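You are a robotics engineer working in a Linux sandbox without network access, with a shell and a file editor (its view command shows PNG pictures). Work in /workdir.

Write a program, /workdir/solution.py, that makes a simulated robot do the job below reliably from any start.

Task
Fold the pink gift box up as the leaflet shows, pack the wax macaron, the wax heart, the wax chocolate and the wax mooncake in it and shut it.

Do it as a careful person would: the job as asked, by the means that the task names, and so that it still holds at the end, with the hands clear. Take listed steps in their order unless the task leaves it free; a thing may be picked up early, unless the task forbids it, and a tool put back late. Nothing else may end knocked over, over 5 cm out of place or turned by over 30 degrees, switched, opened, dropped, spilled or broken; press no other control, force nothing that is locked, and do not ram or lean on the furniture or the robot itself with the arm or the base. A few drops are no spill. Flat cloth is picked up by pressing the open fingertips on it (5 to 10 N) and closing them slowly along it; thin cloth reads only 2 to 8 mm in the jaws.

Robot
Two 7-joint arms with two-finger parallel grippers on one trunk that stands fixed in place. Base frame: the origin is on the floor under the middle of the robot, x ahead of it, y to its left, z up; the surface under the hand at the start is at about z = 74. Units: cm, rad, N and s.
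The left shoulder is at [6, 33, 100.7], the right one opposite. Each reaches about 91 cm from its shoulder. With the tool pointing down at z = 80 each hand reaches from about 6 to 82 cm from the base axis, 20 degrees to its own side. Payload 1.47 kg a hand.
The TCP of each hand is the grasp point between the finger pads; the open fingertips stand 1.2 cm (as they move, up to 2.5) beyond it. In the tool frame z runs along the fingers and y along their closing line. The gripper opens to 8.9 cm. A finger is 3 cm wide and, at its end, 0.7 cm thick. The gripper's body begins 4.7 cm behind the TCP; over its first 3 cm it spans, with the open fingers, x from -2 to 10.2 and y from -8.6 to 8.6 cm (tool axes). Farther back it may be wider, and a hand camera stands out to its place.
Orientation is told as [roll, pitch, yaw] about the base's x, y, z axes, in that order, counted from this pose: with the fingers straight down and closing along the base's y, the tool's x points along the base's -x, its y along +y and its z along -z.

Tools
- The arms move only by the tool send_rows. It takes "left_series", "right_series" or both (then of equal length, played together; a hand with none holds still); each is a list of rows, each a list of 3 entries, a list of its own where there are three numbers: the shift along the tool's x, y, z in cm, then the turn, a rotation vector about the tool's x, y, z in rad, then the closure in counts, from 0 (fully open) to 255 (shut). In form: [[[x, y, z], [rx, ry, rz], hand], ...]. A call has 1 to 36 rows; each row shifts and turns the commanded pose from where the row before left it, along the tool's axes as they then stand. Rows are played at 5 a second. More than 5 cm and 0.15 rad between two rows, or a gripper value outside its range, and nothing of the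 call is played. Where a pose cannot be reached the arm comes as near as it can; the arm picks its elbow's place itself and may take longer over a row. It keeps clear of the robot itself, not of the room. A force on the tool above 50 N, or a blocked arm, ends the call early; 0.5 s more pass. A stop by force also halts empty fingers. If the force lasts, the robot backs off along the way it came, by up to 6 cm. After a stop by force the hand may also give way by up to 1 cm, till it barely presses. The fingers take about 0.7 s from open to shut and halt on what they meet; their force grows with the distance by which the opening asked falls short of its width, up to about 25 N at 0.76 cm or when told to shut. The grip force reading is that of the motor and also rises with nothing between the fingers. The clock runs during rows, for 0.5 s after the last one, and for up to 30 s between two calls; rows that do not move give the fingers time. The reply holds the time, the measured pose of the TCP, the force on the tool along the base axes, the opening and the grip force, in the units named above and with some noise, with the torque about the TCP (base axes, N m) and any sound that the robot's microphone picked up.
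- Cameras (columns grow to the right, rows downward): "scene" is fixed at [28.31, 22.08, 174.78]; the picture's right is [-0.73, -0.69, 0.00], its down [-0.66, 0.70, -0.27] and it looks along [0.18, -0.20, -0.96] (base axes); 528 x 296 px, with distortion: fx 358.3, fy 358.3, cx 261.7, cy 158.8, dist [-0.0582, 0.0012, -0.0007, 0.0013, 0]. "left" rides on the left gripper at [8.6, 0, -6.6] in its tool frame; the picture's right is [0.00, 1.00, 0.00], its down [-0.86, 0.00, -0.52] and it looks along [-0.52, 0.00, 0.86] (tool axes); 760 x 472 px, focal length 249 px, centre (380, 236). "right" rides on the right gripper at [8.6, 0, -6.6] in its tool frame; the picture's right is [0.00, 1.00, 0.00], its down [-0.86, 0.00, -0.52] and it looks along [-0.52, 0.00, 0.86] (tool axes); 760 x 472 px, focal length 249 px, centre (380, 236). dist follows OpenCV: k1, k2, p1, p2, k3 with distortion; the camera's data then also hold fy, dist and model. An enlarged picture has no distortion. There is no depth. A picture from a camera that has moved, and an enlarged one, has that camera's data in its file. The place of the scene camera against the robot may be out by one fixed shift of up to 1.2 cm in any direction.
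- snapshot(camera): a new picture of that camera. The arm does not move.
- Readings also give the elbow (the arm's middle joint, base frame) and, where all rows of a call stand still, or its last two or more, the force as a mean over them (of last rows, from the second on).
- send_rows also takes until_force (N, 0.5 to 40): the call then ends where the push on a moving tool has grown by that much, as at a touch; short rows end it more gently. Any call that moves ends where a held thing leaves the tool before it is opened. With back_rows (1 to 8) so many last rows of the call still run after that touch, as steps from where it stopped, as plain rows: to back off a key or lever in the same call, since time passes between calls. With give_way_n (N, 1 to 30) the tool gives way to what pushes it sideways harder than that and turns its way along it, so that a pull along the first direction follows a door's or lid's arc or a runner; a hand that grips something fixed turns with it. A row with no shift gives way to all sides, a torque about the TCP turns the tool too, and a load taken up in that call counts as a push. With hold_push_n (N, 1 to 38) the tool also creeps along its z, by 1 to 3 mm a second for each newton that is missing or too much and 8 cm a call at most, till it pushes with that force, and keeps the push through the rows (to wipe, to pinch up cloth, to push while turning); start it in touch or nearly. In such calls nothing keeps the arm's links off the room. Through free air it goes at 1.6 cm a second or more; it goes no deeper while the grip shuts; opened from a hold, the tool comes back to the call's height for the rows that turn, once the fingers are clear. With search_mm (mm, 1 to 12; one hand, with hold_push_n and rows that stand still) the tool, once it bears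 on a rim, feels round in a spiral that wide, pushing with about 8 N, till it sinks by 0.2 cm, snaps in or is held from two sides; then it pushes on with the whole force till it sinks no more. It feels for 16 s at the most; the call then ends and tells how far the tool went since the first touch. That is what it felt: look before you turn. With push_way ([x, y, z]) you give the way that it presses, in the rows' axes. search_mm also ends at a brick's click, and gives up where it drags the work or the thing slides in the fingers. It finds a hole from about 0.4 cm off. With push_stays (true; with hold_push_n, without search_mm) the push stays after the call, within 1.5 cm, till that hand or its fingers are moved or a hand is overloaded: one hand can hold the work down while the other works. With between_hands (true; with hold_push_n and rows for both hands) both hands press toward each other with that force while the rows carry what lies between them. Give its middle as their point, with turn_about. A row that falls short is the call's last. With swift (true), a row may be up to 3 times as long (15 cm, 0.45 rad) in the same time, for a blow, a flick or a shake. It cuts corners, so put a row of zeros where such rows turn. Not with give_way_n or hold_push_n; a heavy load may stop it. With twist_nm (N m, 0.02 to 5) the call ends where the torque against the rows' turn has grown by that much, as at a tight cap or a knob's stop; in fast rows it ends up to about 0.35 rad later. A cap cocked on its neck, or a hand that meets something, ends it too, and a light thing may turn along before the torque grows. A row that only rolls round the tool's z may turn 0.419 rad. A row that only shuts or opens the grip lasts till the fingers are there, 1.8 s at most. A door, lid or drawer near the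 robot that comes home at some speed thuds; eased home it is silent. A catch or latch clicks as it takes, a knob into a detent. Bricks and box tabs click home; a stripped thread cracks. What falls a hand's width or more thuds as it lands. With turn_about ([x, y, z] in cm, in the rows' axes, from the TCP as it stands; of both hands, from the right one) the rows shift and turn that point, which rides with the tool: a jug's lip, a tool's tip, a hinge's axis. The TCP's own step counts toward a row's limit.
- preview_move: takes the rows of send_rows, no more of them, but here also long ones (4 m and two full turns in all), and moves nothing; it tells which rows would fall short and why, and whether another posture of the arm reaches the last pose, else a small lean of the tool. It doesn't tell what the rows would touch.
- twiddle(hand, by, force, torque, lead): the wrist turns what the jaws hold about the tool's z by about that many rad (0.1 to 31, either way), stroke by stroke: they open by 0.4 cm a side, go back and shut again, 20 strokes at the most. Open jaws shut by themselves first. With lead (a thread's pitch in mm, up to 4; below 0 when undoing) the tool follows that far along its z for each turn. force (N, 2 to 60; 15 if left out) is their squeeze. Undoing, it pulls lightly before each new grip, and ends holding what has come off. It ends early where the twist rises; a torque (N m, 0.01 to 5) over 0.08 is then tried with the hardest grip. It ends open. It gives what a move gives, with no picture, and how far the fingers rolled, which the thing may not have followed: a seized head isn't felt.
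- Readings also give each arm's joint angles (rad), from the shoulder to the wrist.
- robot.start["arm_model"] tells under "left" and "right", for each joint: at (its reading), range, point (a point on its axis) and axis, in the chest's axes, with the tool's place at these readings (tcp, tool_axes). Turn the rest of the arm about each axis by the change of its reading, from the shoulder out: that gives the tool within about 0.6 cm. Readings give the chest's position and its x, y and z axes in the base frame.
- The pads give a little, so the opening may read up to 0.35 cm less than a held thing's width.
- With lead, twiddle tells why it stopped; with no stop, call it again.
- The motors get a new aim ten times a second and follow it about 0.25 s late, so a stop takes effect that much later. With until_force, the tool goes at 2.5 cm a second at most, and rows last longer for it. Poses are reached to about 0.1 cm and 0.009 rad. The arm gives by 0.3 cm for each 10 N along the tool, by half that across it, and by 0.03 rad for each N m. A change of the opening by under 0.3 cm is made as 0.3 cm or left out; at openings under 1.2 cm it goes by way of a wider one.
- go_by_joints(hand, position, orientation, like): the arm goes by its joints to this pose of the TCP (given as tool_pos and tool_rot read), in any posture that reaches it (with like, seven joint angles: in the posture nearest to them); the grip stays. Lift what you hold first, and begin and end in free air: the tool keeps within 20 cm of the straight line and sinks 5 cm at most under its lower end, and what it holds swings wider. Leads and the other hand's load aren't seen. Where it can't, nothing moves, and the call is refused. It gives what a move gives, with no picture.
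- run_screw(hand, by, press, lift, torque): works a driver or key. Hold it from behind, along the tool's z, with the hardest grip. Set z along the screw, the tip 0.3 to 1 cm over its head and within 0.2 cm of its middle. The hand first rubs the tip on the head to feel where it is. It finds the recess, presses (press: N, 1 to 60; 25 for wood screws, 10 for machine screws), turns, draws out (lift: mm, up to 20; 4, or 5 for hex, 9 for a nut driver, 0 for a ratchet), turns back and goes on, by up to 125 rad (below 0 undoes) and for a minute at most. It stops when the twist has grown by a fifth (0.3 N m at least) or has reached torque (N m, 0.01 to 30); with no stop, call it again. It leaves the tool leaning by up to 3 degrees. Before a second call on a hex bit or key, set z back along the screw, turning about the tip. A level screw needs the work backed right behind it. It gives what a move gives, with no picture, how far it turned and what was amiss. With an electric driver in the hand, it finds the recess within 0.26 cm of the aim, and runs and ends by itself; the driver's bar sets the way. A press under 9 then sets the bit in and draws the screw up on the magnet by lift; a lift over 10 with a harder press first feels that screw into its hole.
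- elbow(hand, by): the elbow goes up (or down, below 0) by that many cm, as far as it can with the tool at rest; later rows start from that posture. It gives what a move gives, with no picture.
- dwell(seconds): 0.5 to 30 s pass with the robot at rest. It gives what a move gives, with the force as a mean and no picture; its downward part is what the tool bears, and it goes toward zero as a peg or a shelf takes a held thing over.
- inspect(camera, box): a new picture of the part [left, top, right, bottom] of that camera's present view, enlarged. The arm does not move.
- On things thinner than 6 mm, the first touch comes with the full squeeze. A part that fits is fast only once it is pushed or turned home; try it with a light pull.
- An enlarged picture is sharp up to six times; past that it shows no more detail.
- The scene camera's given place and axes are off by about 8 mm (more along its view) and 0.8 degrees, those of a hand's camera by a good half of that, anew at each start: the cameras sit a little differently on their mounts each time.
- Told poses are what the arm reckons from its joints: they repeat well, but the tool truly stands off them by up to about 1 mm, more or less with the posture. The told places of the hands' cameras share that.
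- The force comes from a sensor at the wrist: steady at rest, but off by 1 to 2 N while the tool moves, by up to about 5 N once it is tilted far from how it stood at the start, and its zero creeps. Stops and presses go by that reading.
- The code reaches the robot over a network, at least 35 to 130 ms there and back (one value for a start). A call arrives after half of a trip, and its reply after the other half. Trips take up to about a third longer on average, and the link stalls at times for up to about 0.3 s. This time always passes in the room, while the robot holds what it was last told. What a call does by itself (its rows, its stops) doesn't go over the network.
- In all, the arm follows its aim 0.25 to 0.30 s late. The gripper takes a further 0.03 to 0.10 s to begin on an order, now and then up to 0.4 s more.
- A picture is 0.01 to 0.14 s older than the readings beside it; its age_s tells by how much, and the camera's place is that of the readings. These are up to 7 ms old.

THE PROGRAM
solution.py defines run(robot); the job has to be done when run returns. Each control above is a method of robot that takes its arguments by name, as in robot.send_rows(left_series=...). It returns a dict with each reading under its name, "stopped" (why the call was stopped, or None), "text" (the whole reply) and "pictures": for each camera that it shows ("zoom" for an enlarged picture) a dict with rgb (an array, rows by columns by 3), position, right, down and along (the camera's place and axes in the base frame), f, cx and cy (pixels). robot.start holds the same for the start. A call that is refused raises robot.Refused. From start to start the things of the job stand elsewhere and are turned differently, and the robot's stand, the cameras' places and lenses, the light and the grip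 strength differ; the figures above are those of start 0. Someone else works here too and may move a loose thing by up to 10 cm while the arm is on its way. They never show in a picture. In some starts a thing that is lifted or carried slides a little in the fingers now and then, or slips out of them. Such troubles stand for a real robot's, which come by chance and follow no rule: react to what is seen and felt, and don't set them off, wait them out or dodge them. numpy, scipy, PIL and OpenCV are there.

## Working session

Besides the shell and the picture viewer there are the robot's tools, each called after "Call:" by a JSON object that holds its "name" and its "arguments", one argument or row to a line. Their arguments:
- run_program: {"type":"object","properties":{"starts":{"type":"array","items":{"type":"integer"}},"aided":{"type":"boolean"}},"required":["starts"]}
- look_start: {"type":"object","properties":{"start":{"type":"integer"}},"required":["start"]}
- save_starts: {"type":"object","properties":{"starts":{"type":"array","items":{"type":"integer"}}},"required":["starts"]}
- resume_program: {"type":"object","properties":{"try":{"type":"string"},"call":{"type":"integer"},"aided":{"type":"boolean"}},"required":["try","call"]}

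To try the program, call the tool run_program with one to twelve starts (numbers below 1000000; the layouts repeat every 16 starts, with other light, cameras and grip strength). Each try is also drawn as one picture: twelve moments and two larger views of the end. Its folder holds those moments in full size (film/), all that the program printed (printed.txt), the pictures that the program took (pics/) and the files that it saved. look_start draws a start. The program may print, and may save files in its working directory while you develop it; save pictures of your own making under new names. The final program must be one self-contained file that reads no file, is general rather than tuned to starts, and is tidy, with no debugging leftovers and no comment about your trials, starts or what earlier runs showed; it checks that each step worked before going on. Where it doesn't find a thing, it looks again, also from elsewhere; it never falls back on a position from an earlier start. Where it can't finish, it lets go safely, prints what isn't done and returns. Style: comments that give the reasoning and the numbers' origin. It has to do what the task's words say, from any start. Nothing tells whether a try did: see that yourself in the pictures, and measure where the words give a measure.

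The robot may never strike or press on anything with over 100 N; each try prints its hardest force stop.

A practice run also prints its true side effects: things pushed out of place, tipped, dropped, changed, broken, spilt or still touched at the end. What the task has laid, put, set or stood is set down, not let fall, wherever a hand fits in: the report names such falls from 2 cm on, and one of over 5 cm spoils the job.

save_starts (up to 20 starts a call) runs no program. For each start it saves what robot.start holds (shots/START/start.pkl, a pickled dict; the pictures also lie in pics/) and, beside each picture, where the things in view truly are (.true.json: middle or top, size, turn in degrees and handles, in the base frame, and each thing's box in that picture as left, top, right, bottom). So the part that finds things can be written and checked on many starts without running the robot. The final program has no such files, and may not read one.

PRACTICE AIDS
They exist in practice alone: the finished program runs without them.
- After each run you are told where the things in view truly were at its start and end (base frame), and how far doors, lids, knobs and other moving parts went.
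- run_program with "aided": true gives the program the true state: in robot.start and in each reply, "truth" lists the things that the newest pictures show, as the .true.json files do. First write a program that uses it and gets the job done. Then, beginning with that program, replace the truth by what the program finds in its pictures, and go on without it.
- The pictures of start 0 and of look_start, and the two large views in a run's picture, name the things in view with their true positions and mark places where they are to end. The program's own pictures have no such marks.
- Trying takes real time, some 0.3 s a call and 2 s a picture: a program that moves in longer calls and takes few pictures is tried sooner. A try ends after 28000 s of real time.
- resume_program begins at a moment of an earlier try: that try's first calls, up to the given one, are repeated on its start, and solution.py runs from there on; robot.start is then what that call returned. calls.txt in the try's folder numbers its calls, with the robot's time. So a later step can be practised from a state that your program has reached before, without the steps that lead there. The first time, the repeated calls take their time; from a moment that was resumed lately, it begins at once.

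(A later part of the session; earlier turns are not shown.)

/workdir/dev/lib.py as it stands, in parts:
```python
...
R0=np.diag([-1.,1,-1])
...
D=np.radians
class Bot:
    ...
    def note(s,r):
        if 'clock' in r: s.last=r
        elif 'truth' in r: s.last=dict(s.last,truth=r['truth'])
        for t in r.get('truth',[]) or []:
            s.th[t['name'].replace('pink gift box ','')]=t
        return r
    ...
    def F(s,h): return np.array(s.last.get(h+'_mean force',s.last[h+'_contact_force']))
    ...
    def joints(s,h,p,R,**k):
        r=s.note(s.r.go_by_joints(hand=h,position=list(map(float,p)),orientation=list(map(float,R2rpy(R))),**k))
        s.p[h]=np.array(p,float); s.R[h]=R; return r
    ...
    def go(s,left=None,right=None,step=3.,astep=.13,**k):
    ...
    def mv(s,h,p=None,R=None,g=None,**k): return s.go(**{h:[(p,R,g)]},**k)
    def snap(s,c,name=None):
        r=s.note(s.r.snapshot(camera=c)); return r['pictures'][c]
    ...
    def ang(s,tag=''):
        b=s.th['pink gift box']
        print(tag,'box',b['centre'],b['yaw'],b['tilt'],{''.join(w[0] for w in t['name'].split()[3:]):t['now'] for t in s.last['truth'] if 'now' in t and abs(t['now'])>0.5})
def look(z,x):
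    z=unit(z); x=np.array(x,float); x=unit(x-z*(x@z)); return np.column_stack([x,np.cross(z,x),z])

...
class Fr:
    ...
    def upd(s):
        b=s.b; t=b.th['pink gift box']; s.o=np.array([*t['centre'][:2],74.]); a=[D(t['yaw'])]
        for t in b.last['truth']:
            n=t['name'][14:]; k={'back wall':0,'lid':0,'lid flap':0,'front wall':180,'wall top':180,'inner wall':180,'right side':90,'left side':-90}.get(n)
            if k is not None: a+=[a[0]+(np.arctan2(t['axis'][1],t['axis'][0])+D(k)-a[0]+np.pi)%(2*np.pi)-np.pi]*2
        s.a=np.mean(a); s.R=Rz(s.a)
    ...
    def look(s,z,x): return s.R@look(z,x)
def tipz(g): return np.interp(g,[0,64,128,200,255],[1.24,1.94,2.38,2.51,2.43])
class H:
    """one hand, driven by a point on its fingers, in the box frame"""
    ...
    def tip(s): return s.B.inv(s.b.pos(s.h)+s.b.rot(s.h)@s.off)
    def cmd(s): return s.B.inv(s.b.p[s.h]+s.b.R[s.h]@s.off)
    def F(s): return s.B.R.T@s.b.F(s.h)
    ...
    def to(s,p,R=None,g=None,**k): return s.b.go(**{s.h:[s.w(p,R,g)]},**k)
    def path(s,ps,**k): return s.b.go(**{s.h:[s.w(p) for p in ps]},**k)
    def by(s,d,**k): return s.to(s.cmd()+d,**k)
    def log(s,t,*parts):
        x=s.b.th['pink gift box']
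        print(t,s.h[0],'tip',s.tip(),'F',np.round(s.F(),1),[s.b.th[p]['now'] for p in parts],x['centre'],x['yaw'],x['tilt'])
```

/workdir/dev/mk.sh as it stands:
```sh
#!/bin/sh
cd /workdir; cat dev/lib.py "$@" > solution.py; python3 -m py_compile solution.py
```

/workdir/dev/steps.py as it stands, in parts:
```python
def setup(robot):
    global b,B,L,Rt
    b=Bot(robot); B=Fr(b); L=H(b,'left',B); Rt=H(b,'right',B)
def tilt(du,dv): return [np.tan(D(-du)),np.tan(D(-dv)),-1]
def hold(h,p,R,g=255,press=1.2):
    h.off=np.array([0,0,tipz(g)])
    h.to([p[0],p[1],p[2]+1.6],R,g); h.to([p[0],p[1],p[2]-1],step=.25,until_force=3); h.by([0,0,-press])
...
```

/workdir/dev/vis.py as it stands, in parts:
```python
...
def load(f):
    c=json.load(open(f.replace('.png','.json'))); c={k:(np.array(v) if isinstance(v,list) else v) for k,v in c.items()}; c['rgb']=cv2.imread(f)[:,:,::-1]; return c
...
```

```bash
cd /workdir; ls runs/002_start2/pics runs/003_start2/pics | head -60; cat runs/002_start2/solution.py | tail -30; python3 -c "
import pickle;s=pickle.load(open('shots/2/start.pkl','rb'));print(s.keys());print(s['text'][:3000])"
```

```text
runs/002_start2/pics:
000_left.json
000_left.png
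000_right.json
000_right.png
000_scene.json
000_scene.png
001_zoom.json
001_zoom.png
003_right.json
003_right.png
006_zoom.json
006_zoom.png

runs/003_start2/pics:
000_left.json
000_left.png
000_right.json
000_right.png
000_scene.json
000_scene.png
003_right.json
003_right.png
004_zoom.json
004_zoom.png
005_zoom.json
005_zoom.png
006_zoom.json
006_zoom.png
007_zoom.json
007_zoom.png
008_zoom.json
008_zoom.png
009_zoom.json
009_zoom.png
012_right.json
012_right.png
013_zoom.json
013_zoom.png
import numpy as np
from scipy.spatial.transform import Rotation as Rot
def run(robot):
    s=robot.start
    print([t['name'] for t in s['truth']] if isinstance(s['truth'],list) else s['truth'].keys())
    r=robot.inspect(camera='scene',box=[170,0,330,125])
    print(r['text'])
    print({k:v for k,v in r.items() if k not in('text','pictures','truth')})
    r=robot.go_by_joints(hand='right',position=[50,-2,104],orientation=[0,-0.3,0])
    print(r['text'])
    r=robot.snapshot(camera='right')
    print(r['text'])
    r=robot.send_rows(right_series=[[[0,0,0],[0,0,0],255]]*4)
    print(r['text'], r['pictures'].keys())
    r=robot.preview_move(right_series=[[[0,0,5],[0,0,0],255]]*4)
    print(r)
    r=robot.inspect(camera='right',box=[230,100,530,330])
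    print(r['text'])
dict_keys(['stopped', 'text', 'clock', 'left_tool_pos', 'left_tool_rot', 'left_contact_force', 'left_wrist_torque', 'left_width', 'left_finger_force', 'left_joint angles', 'left_elbow', 'right_tool_pos', 'right_tool_rot', 'right_contact_force', 'right_wrist_torque', 'right_width', 'right_finger_force', 'right_joint angles', 'right_elbow', 'chest position', 'chest axes', 'pictures', 'arm_model'])
clock: 0.0
left_tool_pos: [43.81, 14.76, 101.23]
left_tool_rot: [-0.002, 0.0, 0.002]
left_contact_force: [0.0, 0.0, 0.0]
left_wrist_torque: [0.0, 0.0, 0.0]
left_width: 8.89
left_finger_force: 0.0
left_joint angles: [0.691, -0.197, -0.222, 2.115, -0.045, 1.218, -2.651]
left_elbow: [6.18, 34.4, 130.39]
right_tool_pos: [40.15, -23.0, 103.49]
right_tool_rot: [0.0, 0.0, 0.0]
right_contact_force: [0.0, 0.0, 0.0]
right_wrist_torque: [0.0, 0.0, 0.0]
right_width: 8.89
right_finger_force: 0.1
right_joint angles: [0.937, -0.497, -0.527, 2.244, -0.25, 1.342, -2.62]
right_elbow: [2.21, -42.62, 128.59]
chest position: [-0.01, -0.01, 100.7]
chest axes: [[1.0, 0.0, 0.0], [0.0, 1.0, 0.0], [0.0, 0.0, 1.0]]
```

View /workdir/runs/002_start2/pics/001_zoom.png

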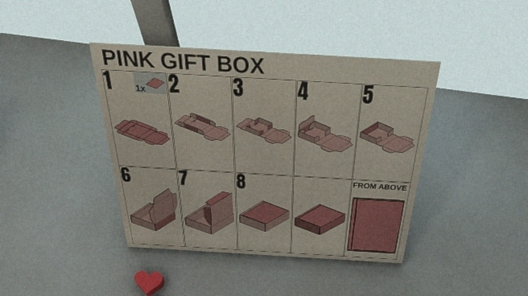

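```bash
cd /workdir; python3 dev/vis.py 3 '00[3-9]*,01*' 3 0.7
```

```text
(no output)
```

View /workdir/view/a.png

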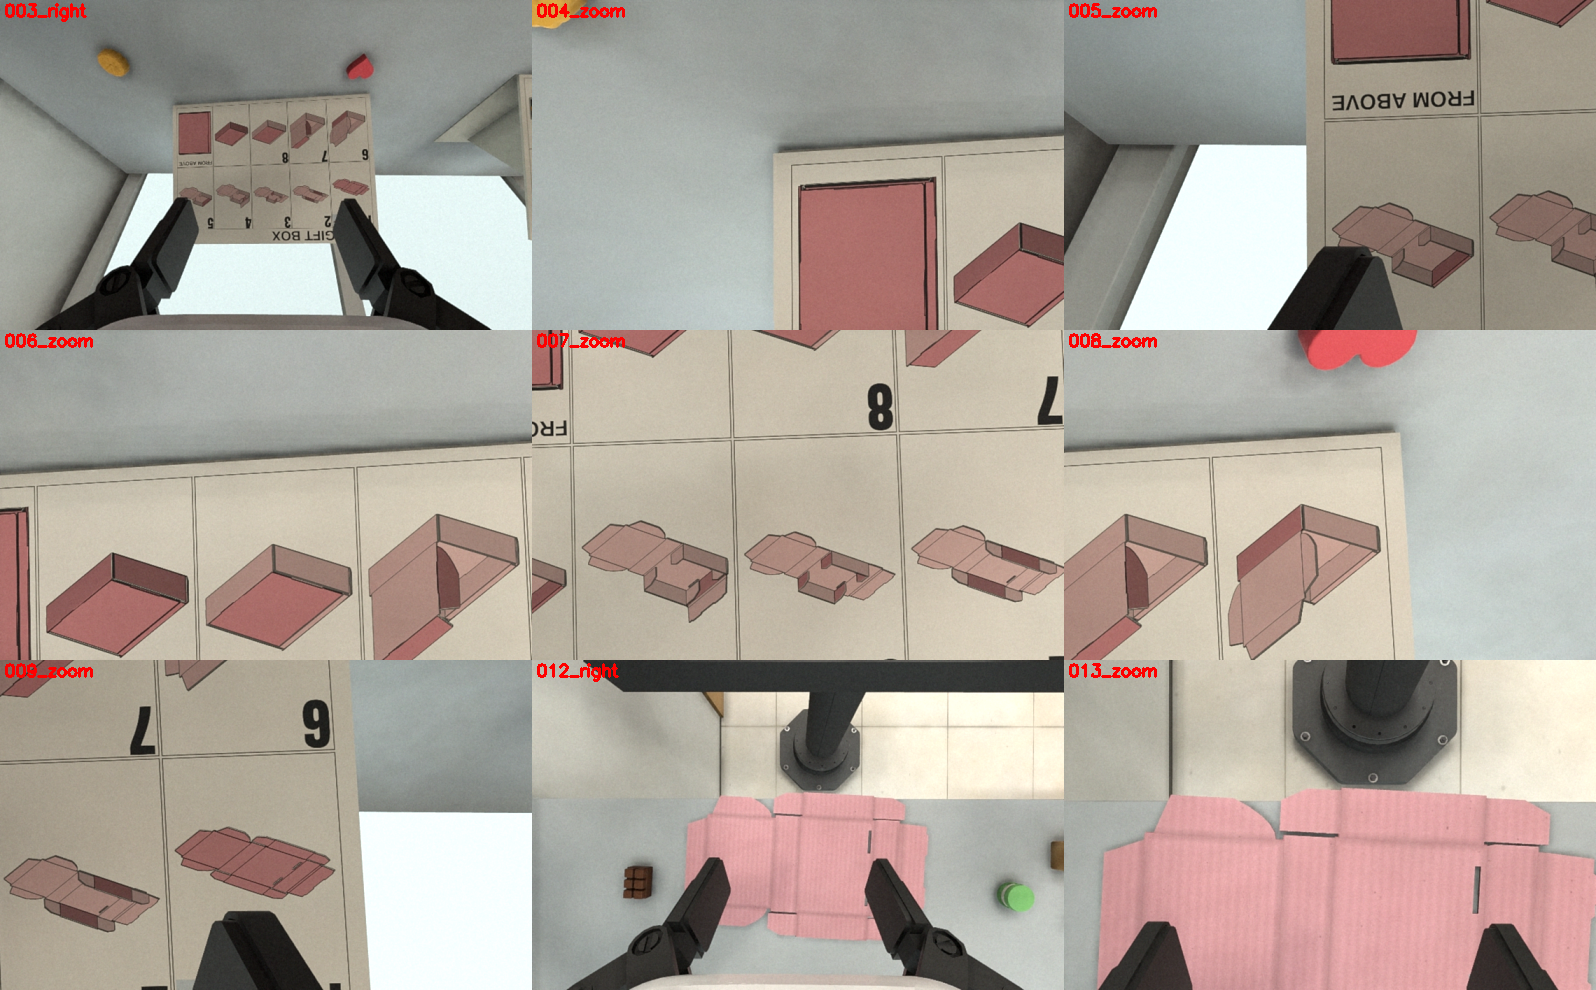

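```bash
cd /workdir; cat > dev/e06.py <<'E'
def still(h,n=3):
    return b.go(**{h.h:[(None,None,None)]*n})
def run(robot):
    setup(robot)
    Rh=B.look(tilt(0,-33),[0,-1,0]); Rr=B.look(tilt(0,0),[0,1,0])
    b.joints('right',B(8,9,20),Rr); b.joints('left',B(2,-5,14),Rh)
    b.go(left=[(None,None,255)],right=[(None,None,255)])
    hold(L,[0,-1,1.1],Rh,press=1.9); L.log('hold')
    s=1; nm='right side'; h=Rt; length=3.95
    Rt.to([s*13,1,7]); b.snap('right'); B.upd()
    o=np.array([7.65,1,0.]); n=np.array([1.,0,0]); Z=np.array([0,0,1.])
    P=lambda r,a,dz=0.,dn=0.: o+n*(r*np.cos(D(a))+.52+dn)+Z*(r*np.sin(D(a))+dz)
    for z0,pre in((-.6,.6),(-.2,.6),(0,.6),(-.2,.9)):
        print('z0',z0,pre)
        h.to(P(length+.9,0,1.5)); h.to(P(length+.9,0,z0),step=.5); still(h); h.log('free',nm)
        h.to(P(length-pre,0,z0),step=.25); still(h); h.log('push',nm); L.log('   holder')
        for a in (3,6,9,12):
            h.to(P(length-pre,a,z0)); still(h); h.log(a,nm)
        h.path([P(length+.9,12,z0),P(length+.9,0,1.5)],step=.7); h.log('free',nm)
E
dev/mk.sh dev/steps.py dev/e06.py
```

```text
(no output)
```

Call:
{"name": "run_program", "arguments": {
  "starts": [2],
  "aided": true
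}}

```text
start 2: the program ran to its end; ended at 80 s after 64 calls; force stops 1, the hardest at 50 N; side effects: sweet box is still touched; picture: runs/017_start2/film.png
truly, at the start (base frame, cm): pink gift box middle [48.9, -6.1, 74.1], turned 177.0 degrees; wax macaron middle [53.3, 21.7, 75.0], turned -23.0 degrees; pink gift box inside top [48.9, -6.3, 74.3], turned 177.0 degrees; wax heart middle [69.8, 13.6, 74.9], turned -86.0 degrees; wax chocolate middle [51.3, -37.0, 74.8], turned 177.0 degrees; wax mooncake middle [69.6, -29.9, 74.9], turned -21.0 degrees; core pin middle [47.0, 30.5, 77.3], turned -90.0 degrees; pink gift box inner wall middle [49.5, 6.3, 74.1], turned to 0.0 degrees (shut 90.0, open 0.0); pink gift box right lid wing middle [39.5, -21.1, 74.1], turned to 0.0 degrees (shut 90.0, open 0.0); pink gift box wall top middle [49.4, 4.1, 74.1], turned to -0.0 degrees (shut 90.0, open 0.0); pink gift box right front ear middle [39.7, 2.4, 74.1], turned to -0.0 degrees (shut 90.0, open 0.0); pink gift box lid middle [48.1, -21.3, 74.1], turned to -0.0 degrees (shut 90.0, open 0.0); pink gift box front wall middle [49.3, 1.8, 74.1], turned to -0.0 degrees (shut 90.0, open 0.0); core pin middle [47.0, 34.5, 77.3], turned -90.0 degrees; pink gift box lid flap middle [47.7, -28.2, 74.1], turned to 0.0 degrees (shut 90.0, open 0.0); pink gift box right back ear middle [38.9, -13.4, 74.1], turned to 0.0 degrees (shut 90.0, open 0.0)
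truly, at the end (base frame, cm): pink gift box middle [50.1, -6.5, 74.1], turned 178.0 degrees; wax macaron middle [53.3, 21.7, 75.0], turned -23.0 degrees; pink gift box inside top [50.1, -6.6, 74.3], turned 178.0 degrees; wax heart middle [69.8, 13.6, 74.9], turned -86.0 degrees; wax chocolate middle [51.3, -37.0, 74.8], turned 177.0 degrees; wax mooncake middle [69.6, -29.9, 74.9], turned -21.0 degrees; pink gift box right side middle [40.5, -6.1, 74.2], turned to 0.5 degrees (shut 90.0, open 0.0); pink gift box front wall middle [50.4, 1.4, 74.2], turned to 0.1 degrees (shut 90.0, open 0.0); pink gift box wall top middle [50.5, 3.7, 74.2], turned to -0.0 degrees (shut 90.0, open 0.0); pink gift box right back ear middle [40.3, -13.9, 74.2], turned to 0.4 degrees (shut 90.0, open 0.0); pink gift box inner wall middle [50.6, 6.0, 74.2], turned to -0.0 degrees (shut 90.0, open 0.0); pink gift box right front ear middle [40.9, 1.9, 74.2], turned to 0.1 degrees (shut 90.0, open 0.0); pink gift box left side middle [59.7, -6.8, 74.2], turned to 0.2 degrees (shut 90.0, open 0.0); pink gift box back wall middle [49.8, -14.3, 74.1], turned to 0.0 degrees (shut 90.0, open 0.0); pink gift box left front ear middle [60.0, 1.2, 74.2], turned to 0.0 degrees (shut 90.0, open 0.0); pink gift box left back ear middle [59.4, -14.6, 74.2], turned to 0.4 degrees (shut 90.0, open 0.0)
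truly, parts that move: pink gift box inner wall turns from 90 (shut) to 0 (open) degrees: 0 at the start, 0 to 0 on the way, -0 at the end; pink gift box right lid wing turns from 90 (shut) to 0 (open) degrees: 0 at the start, 0 to 0 on the way, 0 at the end; pink gift box wall top turns from 90 (shut) to 0 (open) degrees: -0 at the start, -0 to -0 on the way, -0 at the end; pink gift box right front ear turns from 90 (shut) to 0 (open) degrees: -0 at the start, -0 to 0.1 on the way, 0.1 at the end; pink gift box lid turns from 90 (shut) to 0 (open) degrees: -0 at the start, -0 to -0 on the way, -0 at the end; pink gift box front wall turns from 90 (shut) to 0 (open) degrees: -0 at the start, -0 to 0.2 on the way, 0.1 at the end; pink gift box lid flap turns from 90 (shut) to 0 (open) degrees: 0 at the start, 0 to 0 on the way, 0 at the end; pink gift box right back ear turns from 90 (shut) to 0 (open) degrees: 0 at the start, 0 to 0.4 on the way, 0.4 at the end
.2] [49.8, -6.4, 74.1] 178.0 0
   holder l tip [-0.55 -1.09  1.18] F [ 0.8 -1.4  3. ] [] [49.8, -6.4, 74.1] 178.0 0
3 r tip [11.86  1.08 -0.52] F [6.4 0.8 1.2] [0.5] [50.2, -6.4, 74.1] 178.0 0
6 r tip [11.87  1.09 -0.51] F [ 6.2  0.6 -1.7] [0.5] [50.2, -6.4, 74.1] 178.0 0
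9 r tip [11.86  1.09 -0.34] F [ 5.4  0.6 -3.1] [0.5] [50.2, -6.5, 74.1] 178.0 0
12 r tip [11.84  1.09 -0.22] F [ 5.4  0.6 -3.2] [0.5] [50.2, -6.5, 74.1] 178.0 0
free r tip [13.05  1.04  1.52] F [0.2 0.1 0. ] [0.5] [50.1, -6.5, 74.1] 178.0 0
z0 -0.2 0.6
free r tip [13.11  1.06 -0.23] F [0.  0.3 0.2] [0.5] [50.1, -6.5, 74.1] 178.0 0
push r tip [11.87  0.99 -0.24] F [ 6.8 -0.   2.6] [0.5] [50.1, -6.5, 74.1] 178.0 0
   holder l tip [-0.55 -1.05  1.2 ] F [-0.7 -0.4  3. ] [] [50.1, -6.5, 74.1] 178.0 0
3 r tip [11.84  1.03 -0.16] F [ 4.2 -0.5 -1. ] [0.5] [50.1, -6.5, 74.1] 178.0 0
6 r tip [11.55  0.99  0.14] F [0.1 0.2 0.1] [0.5] [50.1, -6.5, 74.1] 178.0 0
9 r tip [11.56  0.99  0.3 ] F [0.1 0.2 0. ] [0.5] [50.1, -6.5, 74.1] 178.0 0
12 r tip [11.55  0.98  0.43] F [ 0.   0.1 -0.1] [0.5] [50.1, -6.5, 74.1] 178.0 0
free r tip [13.13  0.95  1.47] F [-0.   0.3  0. ] [0.5] [50.1, -6.5, 74.1] 178.0 0
z0 0 0.6
free r tip [13.12  1.03 -0.05] F [0.1 0.2 0. ] [0.5] [50.1, -6.5, 74.1] 178.0 0
push r tip [11.75  0.98 -0.05] F [ 5.  -0.2  1.6] [0.5] [50.1, -6.5, 74.1] 178.0 0
   holder l tip [-0.54 -1.06  1.2 ] F [-0.5 -0.4  3.1] [] [50.1, -6.5, 74.1] 178.0 0
3 r tip [11.63  0.98  0.09] F [ 0.1  0.2 -0.1] [0.5] [50.1, -6.5, 74.1] 178.0 0
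6 r tip [11.64  0.97  0.31] F [-0.1  0.1 -0.1] [0.5] [50.1, -6.5, 74.1] 178.0 0
9 r tip [11.55  0.96  0.45] F [-0.   0.2 -0.2] [0.5] [50.1, -6.5, 74.1] 178.0 0
12 r tip [11.55  0.97  0.65] F [-0.1  0.2 -0.3] [0.5] [50.1, -6.5, 74.1] 178.0 0
free r tip [13.12  0.99  1.48] F [-0.1 -0.  -0.1] [0.5] [50.1, -6.5, 74.1] 178.0 0
z0 -0.2 0.9
free r tip [13.08  0.98 -0.23] F [-0.1  0.1  0. ] [0.5] [50.1, -6.5, 74.1] 178.0 0
push r tip [11.82  1.05 -0.21] F [12.8  1.5  5. ] [0.5] [50.1, -6.5, 74.1] 178.0 0
   holder l tip [-0.54 -1.05  1.2 ] F [-0.7 -0.1  2.9] [] [50.1, -6.5, 74.1] 178.0 0
3 r tip [11.84  1.04 -0.21] F [10.   1.9  2. ] [0.5] [50.1, -6.5, 74.1] 178.0 0
6 r tip [11.83  1.04 -0.2 ] F [10.3  0.4 -1.9] [0.5] [50.1, -6.5, 74.1] 178.0 0
9 r tip [11.83  1.05 -0.19] F [ 9.6  0.  -3.9] [0.5] [50.1, -6.5, 74.1] 178.0 0
12 r tip [11.3   1.06  0.44] F [ 0.   0.1 -0.2] [0.5] [50.1, -6.5, 74.1] 178.0 0
free r tip [13.19  1.    1.44] F [-0.   0.4 -0.1] [0.5] [50.1, -6.5, 74.1] 178.0 0
```

```bash
cd /workdir; head -22 runs/017_start2/printed.txt; cat runs/017_start2/calls.txt | sed -n 1,22p | cut -c1-200
```

```text
hold l tip [-0.43 -0.77  1.14] F [ 6.9 -4.6 31.5] [] [49.2, -6.4, 74.1] 177.0 0
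z0 -0.6 0.6
free r tip [12.94  1.   -0.56] F [0.1 0.1 0. ] [0.1] [49.3, -6.4, 74.1] 177.0 0
   >> stopped in row 6 (left hand): the force on the tool passed its limit at 50 N (the readings are from after the stop); the commanded pose is now the mea
push r tip [12.33  1.06 -0.6 ] F [ 0.1  0.1 -0.1] [0.2] [49.8, -6.4, 74.1] 178.0 0
   holder l tip [-0.55 -1.09  1.18] F [ 0.8 -1.4  3. ] [] [49.8, -6.4, 74.1] 178.0 0
3 r tip [11.86  1.08 -0.52] F [6.4 0.8 1.2] [0.5] [50.2, -6.4, 74.1] 178.0 0
6 r tip [11.87  1.09 -0.51] F [ 6.2  0.6 -1.7] [0.5] [50.2, -6.4, 74.1] 178.0 0
9 r tip [11.86  1.09 -0.34] F [ 5.4  0.6 -3.1] [0.5] [50.2, -6.5, 74.1] 178.0 0
12 r tip [11.84  1.09 -0.22] F [ 5.4  0.6 -3.2] [0.5] [50.2, -6.5, 74.1] 178.0 0
free r tip [13.05  1.04  1.52] F [0.2 0.1 0. ] [0.5] [50.1, -6.5, 74.1] 178.0 0
z0 -0.2 0.6
free r tip [13.11  1.06 -0.23] F [0.  0.3 0.2] [0.5] [50.1, -6.5, 74.1] 178.0 0
push r tip [11.87  0.99 -0.24] F [ 6.8 -0.   2.6] [0.5] [50.1, -6.5, 74.1] 178.0 0
   holder l tip [-0.55 -1.05  1.2 ] F [-0.7 -0.4  3. ] [] [50.1, -6.5, 74.1] 178.0 0
3 r tip [11.84  1.03 -0.16] F [ 4.2 -0.5 -1. ] [0.5] [50.1, -6.5, 74.1] 178.0 0
6 r tip [11.55  0.99  0.14] F [0.1 0.2 0.1] [0.5] [50.1, -6.5, 74.1] 178.0 0
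9 r tip [11.56  0.99  0.3 ] F [0.1 0.2 0. ] [0.5] [50.1, -6.5, 74.1] 178.0 0
12 r tip [11.55  0.98  0.43] F [ 0.   0.1 -0.1] [0.5] [50.1, -6.5, 74.1] 178.0 0
free r tip [13.13  0.95  1.47] F [-0.   0.3  0. ] [0.5] [50.1, -6.5, 74.1] 178.0 0
z0 0 0.6
free r tip [13.12  1.03 -0.05] F [0.1 0.2 0. ] [0.5] [50.1, -6.5, 74.1] 178.0 0
1 5.2 s go_by_joints
2 10.4 s go_by_joints
3 11.8 s send_rows
4 13.3 s send_rows
5 15.5 s send_rows
6 16.3 s send_rows
7 17.9 s send_rows
8 17.9 s snapshot
9 18.9 s send_rows
10 20.4 s send_rows
11 21.6 s send_rows
12 23.2 s send_rows
13 24.4 s send_rows
14 25.1 s send_rows
15 26.3 s send_rows
16 27.1 s send_rows
17 28.2 s send_rows
18 29.0 s send_rows
19 30.1 s send_rows
20 30.9 s send_rows
21 32.0 s send_rows
22 33.6 s send_rows
```

```bash
cd /workdir
python3 - <<'E'
import json,glob
for n in range(16):
    th={}
    for f in glob.glob(f'shots/{n}/pics/*.true.json'):
        for t in json.load(open(f))['things']: th[t['name']]=t
    print(n,[ (k,(t.get('centre') or t.get('top'))[:2],t.get('yaw')) for k,t in th.items() if 'now' not in t and 'inside' not in k and 'pin' not in k.replace('pink','')])
E
```

```text
0 [('pink gift box', [49.5, -2.1], -167.0), ('wax macaron', [52.2, 24.7], -151.0), ('wax heart', [64.6, 36.2], 125.0), ('wax chocolate', [62.0, -28.6], 67.0), ('wax mooncake', [43.3, -27.6], -128.0)]
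1 [('pink gift box', [43.9, -6.8], 168.0), ('wax macaron', [34.3, 20.4], -105.0), ('wax heart', [46.1, 23.7], 133.0), ('wax chocolate', [40.8, -44.0], 107.0), ('wax mooncake', [67.7, -29.0], -156.0)]
2 [('pink gift box', [48.9, -6.1], 177.0), ('wax macaron', [53.3, 21.7], -23.0), ('wax heart', [69.8, 13.6], -86.0), ('wax chocolate', [51.3, -37.0], 177.0), ('wax mooncake', [69.6, -29.9], -21.0)]
3 [('pink gift box', [65.9, -15.4], 168.0), ('wax macaron', [55.5, 5.7], -136.0), ('wax heart', [74.5, 8.1], 71.0), ('wax chocolate', [53.3, -42.9], 159.0), ('wax mooncake', [75.4, -29.4], -165.0)]
4 [('pink gift box', [59.9, -5.9], 150.0), ('wax macaron', [58.1, 17.1], -20.0), ('wax heart', [75.4, 27.1], -45.0), ('wax chocolate', [66.9, -28.0], 38.0), ('wax mooncake', [48.8, -35.3], -70.0)]
5 [('pink gift box', [52.0, 1.0], -149.0), ('wax macaron', [66.8, 24.0], -140.0), ('wax heart', [44.8, 20.3], -102.0), ('wax chocolate', [65.7, -26.1], 46.0), ('wax mooncake', [54.2, -24.4], 90.0)]
6 [('pink gift box', [58.9, 0.7], -180.0), ('wax macaron', [56.9, 24.2], -178.0), ('wax heart', [70.4, 27.2], 27.0), ('wax chocolate', [62.6, -31.1], -98.0), ('wax mooncake', [55.1, -28.9], 81.0), ('clamp frame', [51.5, 69.5], -90.0), ('aluminium mould carrier', [64.0, 69.5], -90.0)]
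7 [('pink gift box', [59.1, -0.5], 164.0), ('wax macaron', [56.3, 20.9], 23.0), ('wax heart', [69.5, 28.0], -59.0), ('wax chocolate', [58.4, -31.8], 64.0), ('wax mooncake', [75.9, -11.6], 64.0)]
8 [('pink gift box', [64.3, 4.9], -171.0), ('wax macaron', [56.9, 24.8], 175.0), ('wax heart', [67.6, 28.0], -36.0), ('wax chocolate', [52.8, -19.4], -59.0), ('wax mooncake', [46.1, -16.2], -165.0)]
9 [('pink gift box', [46.4, 0.0], -164.0), ('wax macaron', [45.6, 20.5], 79.0), ('wax heart', [54.6, 22.4], 20.0), ('wax chocolate', [70.8, -28.1], 135.0), ('wax mooncake', [51.2, -42.5], -19.0), ('brass thumb nut', [52.0, 32.5], -90.0)]
10 [('pink gift box', [55.3, 0.3], -147.0), ('wax macaron', [55.9, 21.9], 170.0), ('wax heart', [46.3, 19.3], 171.0), ('wax chocolate', [47.9, -17.9], 169.0), ('wax mooncake', [54.8, -31.8], -98.0)]
11 [('pink gift box', [47.4, 8.8], 176.0), ('wax macaron', [38.9, 27.9], 155.0), ('wax heart', [59.6, 26.6], 157.0), ('wax chocolate', [47.3, -26.3], 99.0), ('wax mooncake', [56.7, -31.0], -98.0)]
12 [('pink gift box', [50.7, 4.9], 162.0), ('wax macaron', [41.5, 26.8], 9.0), ('wax heart', [53.2, 25.3], 79.0), ('wax chocolate', [65.7, -35.4], 74.0), ('wax mooncake', [68.8, -28.9], -93.0)]
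13 [('pink gift box', [47.9, 1.2], -166.0), ('wax macaron', [37.7, 25.3], 164.0), ('wax heart', [53.5, 25.8], 42.0), ('wax chocolate', [50.7, -27.1], -28.0), ('wax mooncake', [64.5, -29.8], -53.0)]
14 [('pink gift box', [63.1, 4.4], 160.0), ('wax macaron', [71.9, 28.5], -45.0), ('wax heart', [57.0, 25.4], -31.0), ('wax chocolate', [53.9, -22.6], -170.0), ('wax mooncake', [56.1, -28.9], -151.0), ('brass thumb nut', [62.0, 37.5], -90.0)]
15 [('pink gift box', [50.9, 0.7], -172.0), ('wax macaron', [67.8, 24.8], -24.0), ('wax heart', [53.1, 23.1], -122.0), ('wax chocolate', [56.0, -31.1], -4.0), ('wax mooncake', [66.3, -30.9], 6.0)]
```

```bash
cd /workdir; cat > dev/maps.py <<'E'
import sys; sys.path.insert(0,'/workdir/dev')
from vis import *
import pickle
def projd(c,P):
    d=P-np.array(c['position']); z=d@np.array(c['along']); x=(d@np.array(c['right']))/z; y=(d@np.array(c['down']))/z
    if c.get('dist') is not None:
        k1,k2,p1,p2,k3=c['dist']; r=x*x+y*y; g=1+k1*r+k2*r*r
        x,y=x*g+2*p1*x*y+p2*(r+2*x*x),y*g+p1*(r+2*y*y)+2*p2*x*y
    q=np.stack([c['cx']+c['f']*x,c['cy']+c['f']*y],-1); q[z<0]=-1; return q.astype(np.float32)
ims=[]
S=3.4
for n in range(16):
    s=pickle.load(open(f'shots/{n}/start.pkl','rb'))
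    Y,X=np.meshgrid(np.arange(52,-66,-1/S),np.arange(100,22,-1/S)); P=np.stack([X,Y,X*0+74],-1)
    c=s['pictures']['scene']; q=projd(c,P); im=cv2.remap(np.ascontiguousarray(c['rgb'][:,:,::-1]),q[...,0],q[...,1],cv2.INTER_CUBIC)
    im=np.clip(im*1.4,0,255).astype(np.uint8)
    th={}
    for f in glob.glob(f'shots/{n}/pics/*.true.json'):
        for t in json.load(open(f))['things']: th[t['name']]=t
    px=lambda p:(int((52-p[1])*S),int((100-p[0])*S))
    t=th['pink gift box']; a=np.radians(t['yaw']); R=np.array([[np.cos(a),-np.sin(a)],[np.sin(a),np.cos(a)]])
    half=[(7.15,-14.5),(7.8,-10.5),(10.5,-10.5),(11.6,-8.5),(11.6,8.5),(10.5,10.3),(7.3,10.3),(10.37,13.8),(10.37,19),(7.2,20.6),(5.6,23.8)]
    pl=half+[(-u,v) for u,v in half[::-1]]
    cv2.polylines(im,[np.array([px(R@p+t['centre'][:2]) for p in pl])],True,(255,0,255),1)
    for k,col in(('macaron',(0,255,0)),('heart',(0,0,255)),('chocolate',(0,80,160)),('mooncake',(0,255,255))):
        cv2.circle(im,px(th['wax '+k]['centre']),int(2.2*S),col,2)
    for x in range(30,100,10): cv2.line(im,px((x,52)),px((x,50)),(255,255,0),1)
    for y in range(-60,60,10): cv2.line(im,px((22,y)),px((24+2*(y==0),y)),(255,255,0),1)
    cv2.putText(im,str(n),(8,20),0,.7,(0,255,255),2); ims.append(im)
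cv2.imwrite('view/maps.png',np.vstack([np.hstack(ims[i:i+4]) for i in range(0,16,4)]))
E
python3 dev/maps.py
```

```text
(no output)
```

View /workdir/view/maps.png

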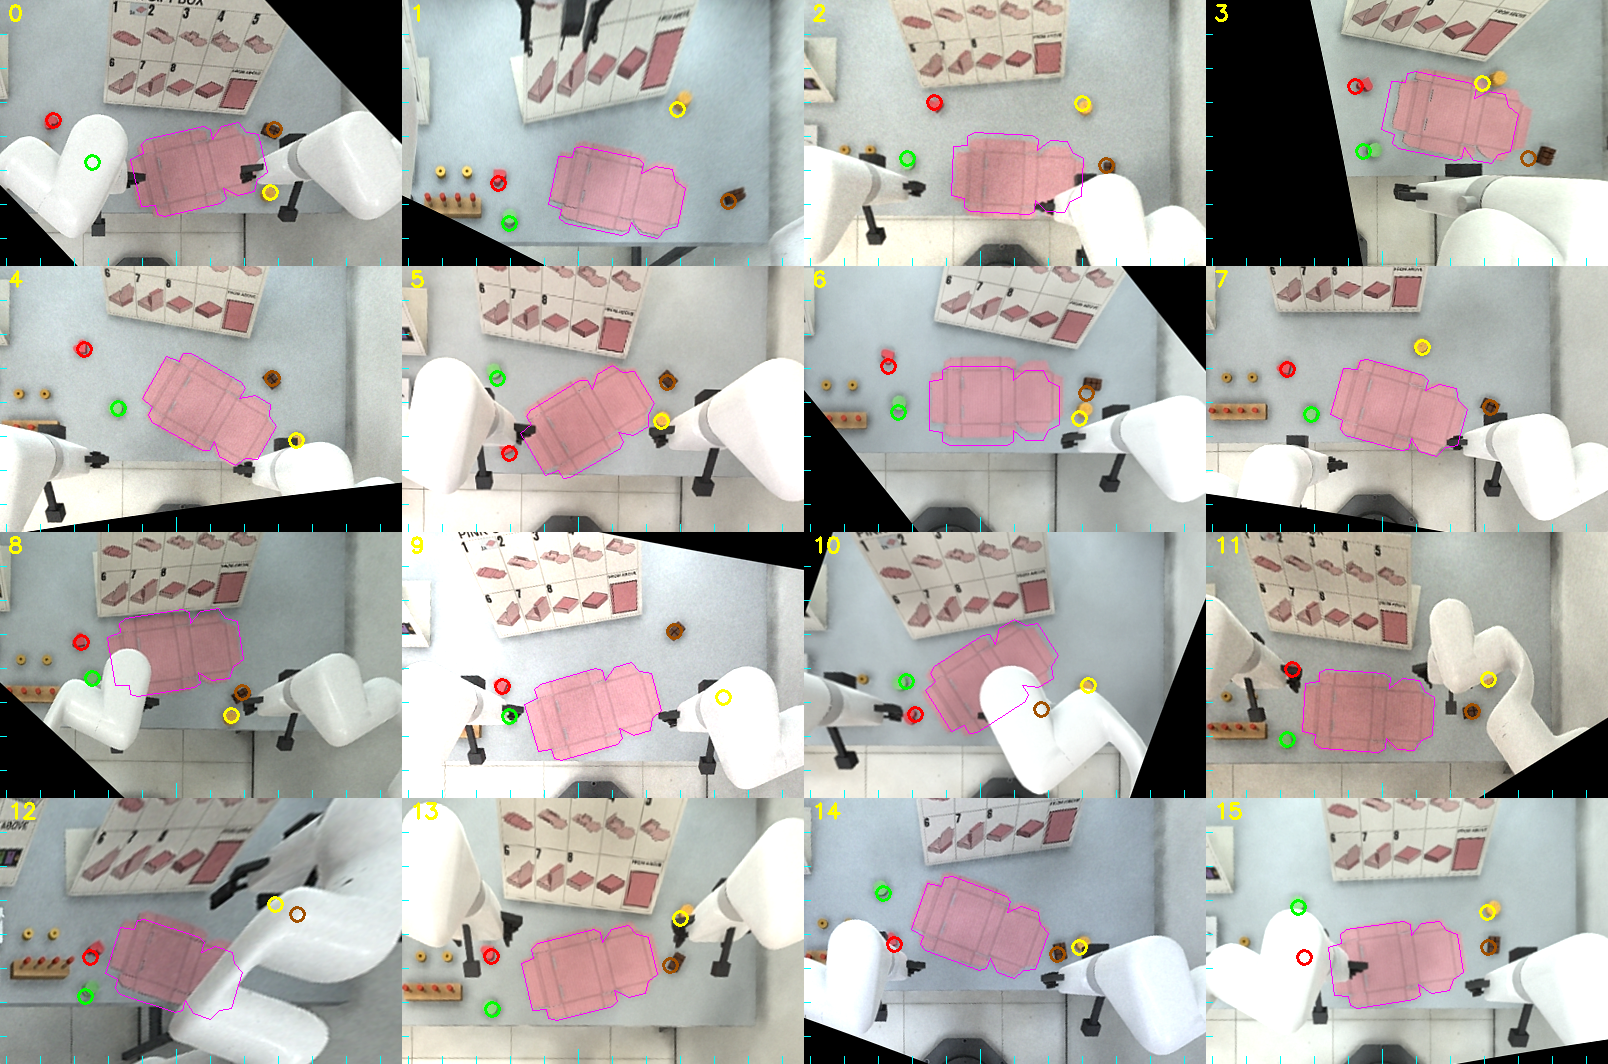

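```bash
cd /workdir; cat > dev/steps.py <<'E'
Z=np.array([0,0,1.])
def setup(robot):
    global b,B,L,Rt
    b=Bot(robot); B=Fr(b); L=H(b,'left',B); Rt=H(b,'right',B)
def tilt(du,dv): return [np.tan(D(-du)),np.tan(D(-dv)),-1]
def still(h,n=3): return b.go(**{h.h:[(None,None,None)]*n})
def see(c='right'): b.snap(c); B.upd()
def hold(h,p,R,g=255,press=1.2,lean=(0,0,0)):
    h.off=np.array([0,0,tipz(g)])
    h.to([p[0],p[1],p[2]+1.6],R,g); h.to([p[0],p[1],p[2]-1],step=.25,until_force=3); t0=h.tip()
    h.by([0,0,-press/2]); 
    for i in range(2):
        d=h.tip()-t0; F=h.F(); h.by(np.r_[(F[:2]+np.array(lean[:2])*i)/20,-press/2*(1-i)])
    h.log('hold')
def poke(h,o,n,length,name,N=11,face=.55,top=40):
    o=np.array([o[0],o[1],0.]); n=np.array([n[0],n[1],0.])
    E=lambda r,z: o+n*(r+face)+Z*z
    h.to(E(length+.9,1.5)); h.to(E(length+.9,-.3),step=.5); pre=.45
    for i in range(5):
        h.to(E(length-pre,-.3),step=.25); F=h.F(); h.log('push',name)
        miss=N+.3*max(F[2],0)-F@n
        if miss<1: break
        pre+=min(.35,(miss+.5)/14)
    r=(h.tip()-o)@n-face; o=o+n*(r-length); pre=(h.tip()-h.cmd())@n
    P=lambda r,a,dz=0.: o+n*(r*np.cos(D(a))+face)+Z*(r*np.sin(D(a))+dz)
    h.path([P(length-pre,a,-.3+.4*min(1,a/25)) for a in np.linspace(0,top,11)[1:]]); h.log('lifted',name)
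    h.path([P(length+.1,top*.75,.15),P(length+.8,top/2,.1),P(length+.7,0,.15)],step=.7); h.log('free',name)
    return P
def fold_flat(h,o,n,length,name,last=168):
    P=poke(h,o,n,length,name)
    arc=lambda aa:[P(length-.3*min(1,(90-a)/40),a,-.6) for a in aa]
    h.path(arc(range(12,61,6))); h.log('60',name)
    h.path(arc(range(66,91,6))+[P(length-.7,a,.15+.15*abs(np.cos(D(a)))) for a in np.linspace(100,last,4)]); h.log('over',name)
    return P
def side(s,wait=15):
    nm='left side' if s<0 else 'right side'
    see()
    P=fold_flat(Rt,[s*7.65,1],[s,0],3.95,nm,last=135)
    b.note(b.r.dwell(seconds=wait))
    Rt.path([P(3.2,a,.2) for a in (115,100,88)]+[P(3.6,75,-.3),P(4.6,60,-.3),P(4.6,60,3)]); Rt.log('rest',nm)
def ear(h,s,e,last=155,wait=0,z=.65):
    nm=('left' if s<0 else 'right')+(' back' if e>0 else ' front')+' ear'; sd=nm.split()[0]+' side'
    def P(a,r=3.6,z=z,gap=0):
        a=D(a); d=np.array([-s*np.sin(a),e*np.cos(a)]); m=np.array([s*np.cos(a),e*np.sin(a)])
        k=max(.55*abs(m[0])+1.55*abs(m[1]),1.25*abs(m[0])+.75*abs(m[1]))
        return np.r_[np.array([s*7.65,e*5.6])+r*d+(k+.15+gap)*m,z]
    h.to(P(0,z=7,gap=1.8)); see(h.h); h.to(P(0,gap=1.8))
    h.path([P(a) for a in range(0,91,10)]+[P(a) for a in np.linspace(100,last,5)]); h.log('over',nm,sd)
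    if wait: b.note(b.r.dwell(seconds=wait))
    h.path([P(a) for a in np.linspace(last,55,8)]+[P(55,gap=.5),P(55,gap=.5,z=7)]); h.log('rest',nm,sd)
def slide(x,y):
    h=Rt; R=B.look(tilt(0,0),[1,0,0]); h.off=np.array([0,0,tipz(0)])
    b.joints('right',B(0,0,12),R); h.to([0,0,1.5],R,0); h.to([0,0,-.5],step=.25,until_force=3); h.by([0,0,-.4])
    p=b.p['right'].copy(); p[:2]=x,y; b.mv('right',p,R0,step=1); h.by([0,0,8]); see(); h.log('slid'); h.off=np.array([0,0,2.43])
def sides():
    Rh=B.look(tilt(0,-33),[0,-1,0]); Rr=B.look(tilt(0,0),[0,1,0])
    b.joints('right',B(-8,9,20),Rr); b.joints('left',B(2,-5,14),Rh)
    b.go(left=[(None,None,255)],right=[(None,None,255)])
    for s in(-1,1):
        Rt.to([s*13,1,7])
        hold(L,[-s*2.5,-1,1.1],Rh,lean=(s*4,0))
        side(s)
        L.by([0,0,3]); Rt.to([s*13,3,12])
    for s in(1,-1):
        hold(L,[-s*2.5,-1,1.1],Rh,press=.8)
        ear(Rt,s,1)
        Rt.to([0,12,12]); L.by([0,0,3])
    L.to([0,-14,12],B.look(tilt(0,0),[0,-1,0]))
    for s in(-1,1):
        hold(Rt,[-s*2.5,1.5,1.1],B.look(tilt(0,33),[0,1,0]),press=.8)
        ear(L,s,-1)
        L.to([0,-14,12]); Rt.by([0,0,3])
    b.snap('left'); b.ang(); b.snap('right'); b.ang()
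E
cat > dev/e07.py <<'E'
def run(robot):
    setup(robot); slide(52,-4); sides()
E
dev/mk.sh dev/steps.py dev/e07.py
```

```text
(no output)
```

Call:
{"name": "run_program", "arguments": {
  "starts": [2],
  "aided": true
}}

```text
start 2: the program ran to its end; ended at 175 s after 100 calls; force stops 0; side effects: none; picture: runs/018_start2/film.png
truly, at the start (base frame, cm): pink gift box middle [48.9, -6.1, 74.1], turned 177.0 degrees; wax macaron middle [53.3, 21.7, 75.0], turned -23.0 degrees; pink gift box inside top [48.9, -6.3, 74.3], turned 177.0 degrees; wax heart middle [69.8, 13.6, 74.9], turned -86.0 degrees; wax chocolate middle [51.3, -37.0, 74.8], turned 177.0 degrees; wax mooncake middle [69.6, -29.9, 74.9], turned -21.0 degrees; core pin middle [47.0, 30.5, 77.3], turned -90.0 degrees; pink gift box inner wall middle [49.5, 6.3, 74.1], turned to 0.0 degrees (shut 90.0, open 0.0); pink gift box right lid wing middle [39.5, -21.1, 74.1], turned to 0.0 degrees (shut 90.0, open 0.0); pink gift box wall top middle [49.4, 4.1, 74.1], turned to -0.0 degrees (shut 90.0, open 0.0); pink gift box right front ear middle [39.7, 2.4, 74.1], turned to -0.0 degrees (shut 90.0, open 0.0); pink gift box lid middle [48.1, -21.3, 74.1], turned to -0.0 degrees (shut 90.0, open 0.0); pink gift box front wall middle [49.3, 1.8, 74.1], turned to -0.0 degrees (shut 90.0, open 0.0); core pin middle [47.0, 34.5, 77.3], turned -90.0 degrees; pink gift box lid flap middle [47.7, -28.2, 74.1], turned to 0.0 degrees (shut 90.0, open 0.0); pink gift box right back ear middle [38.9, -13.4, 74.1], turned to 0.0 degrees (shut 90.0, open 0.0)
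truly, at the end (base frame, cm): pink gift box middle [51.3, -4.9, 74.1], turned 179.0 degrees; wax macaron middle [53.3, 21.7, 75.0], turned -23.0 degrees; pink gift box inside top [51.3, -5.1, 74.3], turned 179.0 degrees; wax heart middle [69.8, 13.6, 74.9], turned -86.0 degrees; wax chocolate middle [51.3, -37.0, 74.8], turned 177.0 degrees; wax mooncake middle [69.6, -29.9, 74.9], turned -21.0 degrees; pink gift box left back ear middle [57.2, -11.1, 76.6], turned to 75.9 degrees (shut 90.0, open 0.0); pink gift box left side middle [59.5, -5.1, 76.0], turned to 74.5 degrees (shut 90.0, open 0.0); pink gift box back wall middle [51.1, -12.8, 74.2], turned to 0.0 degrees (shut 90.0, open 0.0); pink gift box left front ear middle [57.3, 1.1, 76.6], turned to 76.1 degrees (shut 90.0, open 0.0); pink gift box front wall middle [51.5, 3.0, 74.2], turned to 0.2 degrees (shut 90.0, open 0.0); pink gift box right side middle [41.7, -4.7, 74.2], turned to 0.1 degrees (shut 90.0, open 0.0); pink gift box lid middle [51.0, -20.1, 74.2], turned to -0.0 degrees (shut 90.0, open 0.0); pink gift box right back ear middle [41.5, -12.5, 74.2], turned to 0.2 degrees (shut 90.0, open 0.0); pink gift box wall top middle [51.5, 5.3, 74.2], turned to -0.0 degrees (shut 90.0, open 0.0); pink gift box inner wall middle [51.6, 7.5, 74.2], turned to -0.0 degrees (shut 90.0, open 0.0)
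truly, parts that move: pink gift box inner wall turns from 90 (shut) to 0 (open) degrees: 0 at the start, 0 to 0 on the way, -0 at the end; pink gift box right lid wing turns from 90 (shut) to 0 (open) degrees: 0 at the start, 0 to 0 on the way, 0 at the end; pink gift box wall top turns from 90 (shut) to 0 (open) degrees: -0 at the start, -0 to -0 on the way, -0 at the end; pink gift box right front ear turns from 90 (shut) to 0 (open) degrees: -0 at the start, -0 to -0 on the way, 0 at the end; pink gift box lid turns from 90 (shut) to 0 (open) degrees: -0 at the start, -0 to -0 on the way, -0 at the end; pink gift box front wall turns from 90 (shut) to 0 (open) degrees: -0 at the start, -0 to 0.3 on the way, 0.2 at the end; pink gift box lid flap turns from 90 (shut) to 0 (open) degrees: 0 at the start, 0 to 0 on the way, 0 at the end; pink gift box right back ear turns from 90 (shut) to 0 (open) degrees: 0 at the start, 0 to 0.2 on the way, 0.2 at the end
tip [-12.1    1.05   0.01] F [-7.5 -1.5  2.1] [0.1] [51.7, -4.8, 74.1] 178.0 0
push r tip [-11.95   1.23   0.02] F [-10.2   0.1   0.9] [0.1] [51.6, -4.9, 74.1] 178.0 0
push r tip [-11.86   1.28   0.02] F [-11.1   0.6   0.9] [0.1] [51.5, -4.9, 74.1] 178.0 0
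lifted r tip [-10.94   1.39   2.5 ] F [-8.3  1.9  1.7] [40.1] [51.4, -4.9, 74.1] 177.0 0
free r tip [-12.56   1.05   0.17] F [0.2 0.1 0.1] [14.5] [51.4, -4.9, 74.1] 177.0 0
60 r tip [-10.06   1.16   2.95] F [-4.7  0.4  3.2] [71.0] [51.4, -4.9, 74.1] 177.0 0
over r tip [-5.73  1.08  2.7 ] F [-2.8  0.1  1.3] [132.2] [51.4, -4.9, 74.1] 177.0 0
rest r tip [-10.13   1.08   6.98] F [0.1 0.2 0. ] [80.0] [51.4, -4.9, 74.1] 177.0 0
hold l tip [-2.56 -0.96  1.17] F [-4.1  0.9 13.7] [] [51.5, -4.9, 74.1] 177.0 0
push r tip [12.17  0.84  0.01] F [9.  0.3 9.9] [0.2] [51.5, -4.9, 74.1] 177.0 0
push r tip [12.1   0.85  0.02] F [14.8  2.3 13. ] [0.2] [51.5, -4.9, 74.1] 177.0 0
lifted r tip [10.7   0.99  2.15] F [0.1 0.3 0.1] [0.0] [51.7, -4.9, 74.1] 178.0 0
free r tip [12.87  1.05  0.06] F [-0.   0.1  0.2] [0.0] [51.7, -4.9, 74.1] 178.0 0
60 r tip [10.05  0.99  2.62] F [-0.1  0.2 -0.2] [0.0] [51.7, -4.9, 74.1] 178.0 0
over r tip [5.9  0.99 2.56] F [-0.1 -0.   0.3] [0.0] [51.7, -4.9, 74.1] 178.0 0
rest r tip [10.59  1.03  6.9 ] F [-0.1 -0.2 -0.2] [0.0] [51.6, -4.9, 74.1] 178.0 0
hold l tip [-2.62 -0.98  1.16] F [-0.5 -0.  10.5] [] [51.6, -4.9, 74.1] 178.0 0
over r tip [4.74 2.99 0.63] F [-0.2  0.2 -0.2] [0.2, 0.1] [51.6, -4.9, 74.1] 178.0 0
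rest r tip [6.1  9.48 6.98] F [-0.2  0.2 -0.1] [0.2, 0.1] [51.6, -4.9, 74.1] 178.0 0
hold l tip [ 2.45 -0.9   1.15] F [ 0.5  0.8 11.9] [] [51.5, -4.9, 74.1] 179.0 0
over r tip [-4.63  3.09  0.57] F [0.4 0.8 0.1] [149.2, 75.2] [51.5, -4.9, 74.1] 179.0 0
rest r tip [-5.84  9.55  7.03] F [ 0.  -0.1 -0.3] [75.9, 75.1] [51.5, -4.9, 74.1] 179.0 0
hold r tip [2.53 1.55 1.09] F [-0.2 -0.3 13.5] [] [51.5, -4.8, 74.1] 179.0 0
over l tip [-4.59 -3.08  0.68] F [ 0.5 -0.5  0.4] [149.0, 74.7] [51.5, -4.8, 74.1] 179.0 0
rest l tip [-5.85 -9.6   6.96] F [-0.1 -0.3 -0.1] [76.2, 74.5] [51.5, -4.8, 74.1] 179.0 0
hold r tip [-2.55  1.48  1.08] F [ 1.3  0.1 13.2] [] [51.4, -4.8, 74.1] 179.0 0
over l tip [ 4.72 -3.1   0.59] F [ 0.  -0.3 -0.1] [0.0, 0.1] [51.4, -4.8, 74.1] 179.0 0
rest l tip [ 6.08 -9.6   6.96] F [ 0.2 -0.1  0.4] [0.0, 0.1] [51.4, -4.8, 74.1] 179.0 0
 box [51.3, -4.9, 74.1] 179.0 0 {'lbe': 75.9, 'ls': 74.5, 'lfe': 76.1}
 box [51.3, -4.9, 74.1] 179.0 0 {'lbe': 75.9, 'ls': 74.5, 'lfe': 76.1}
```

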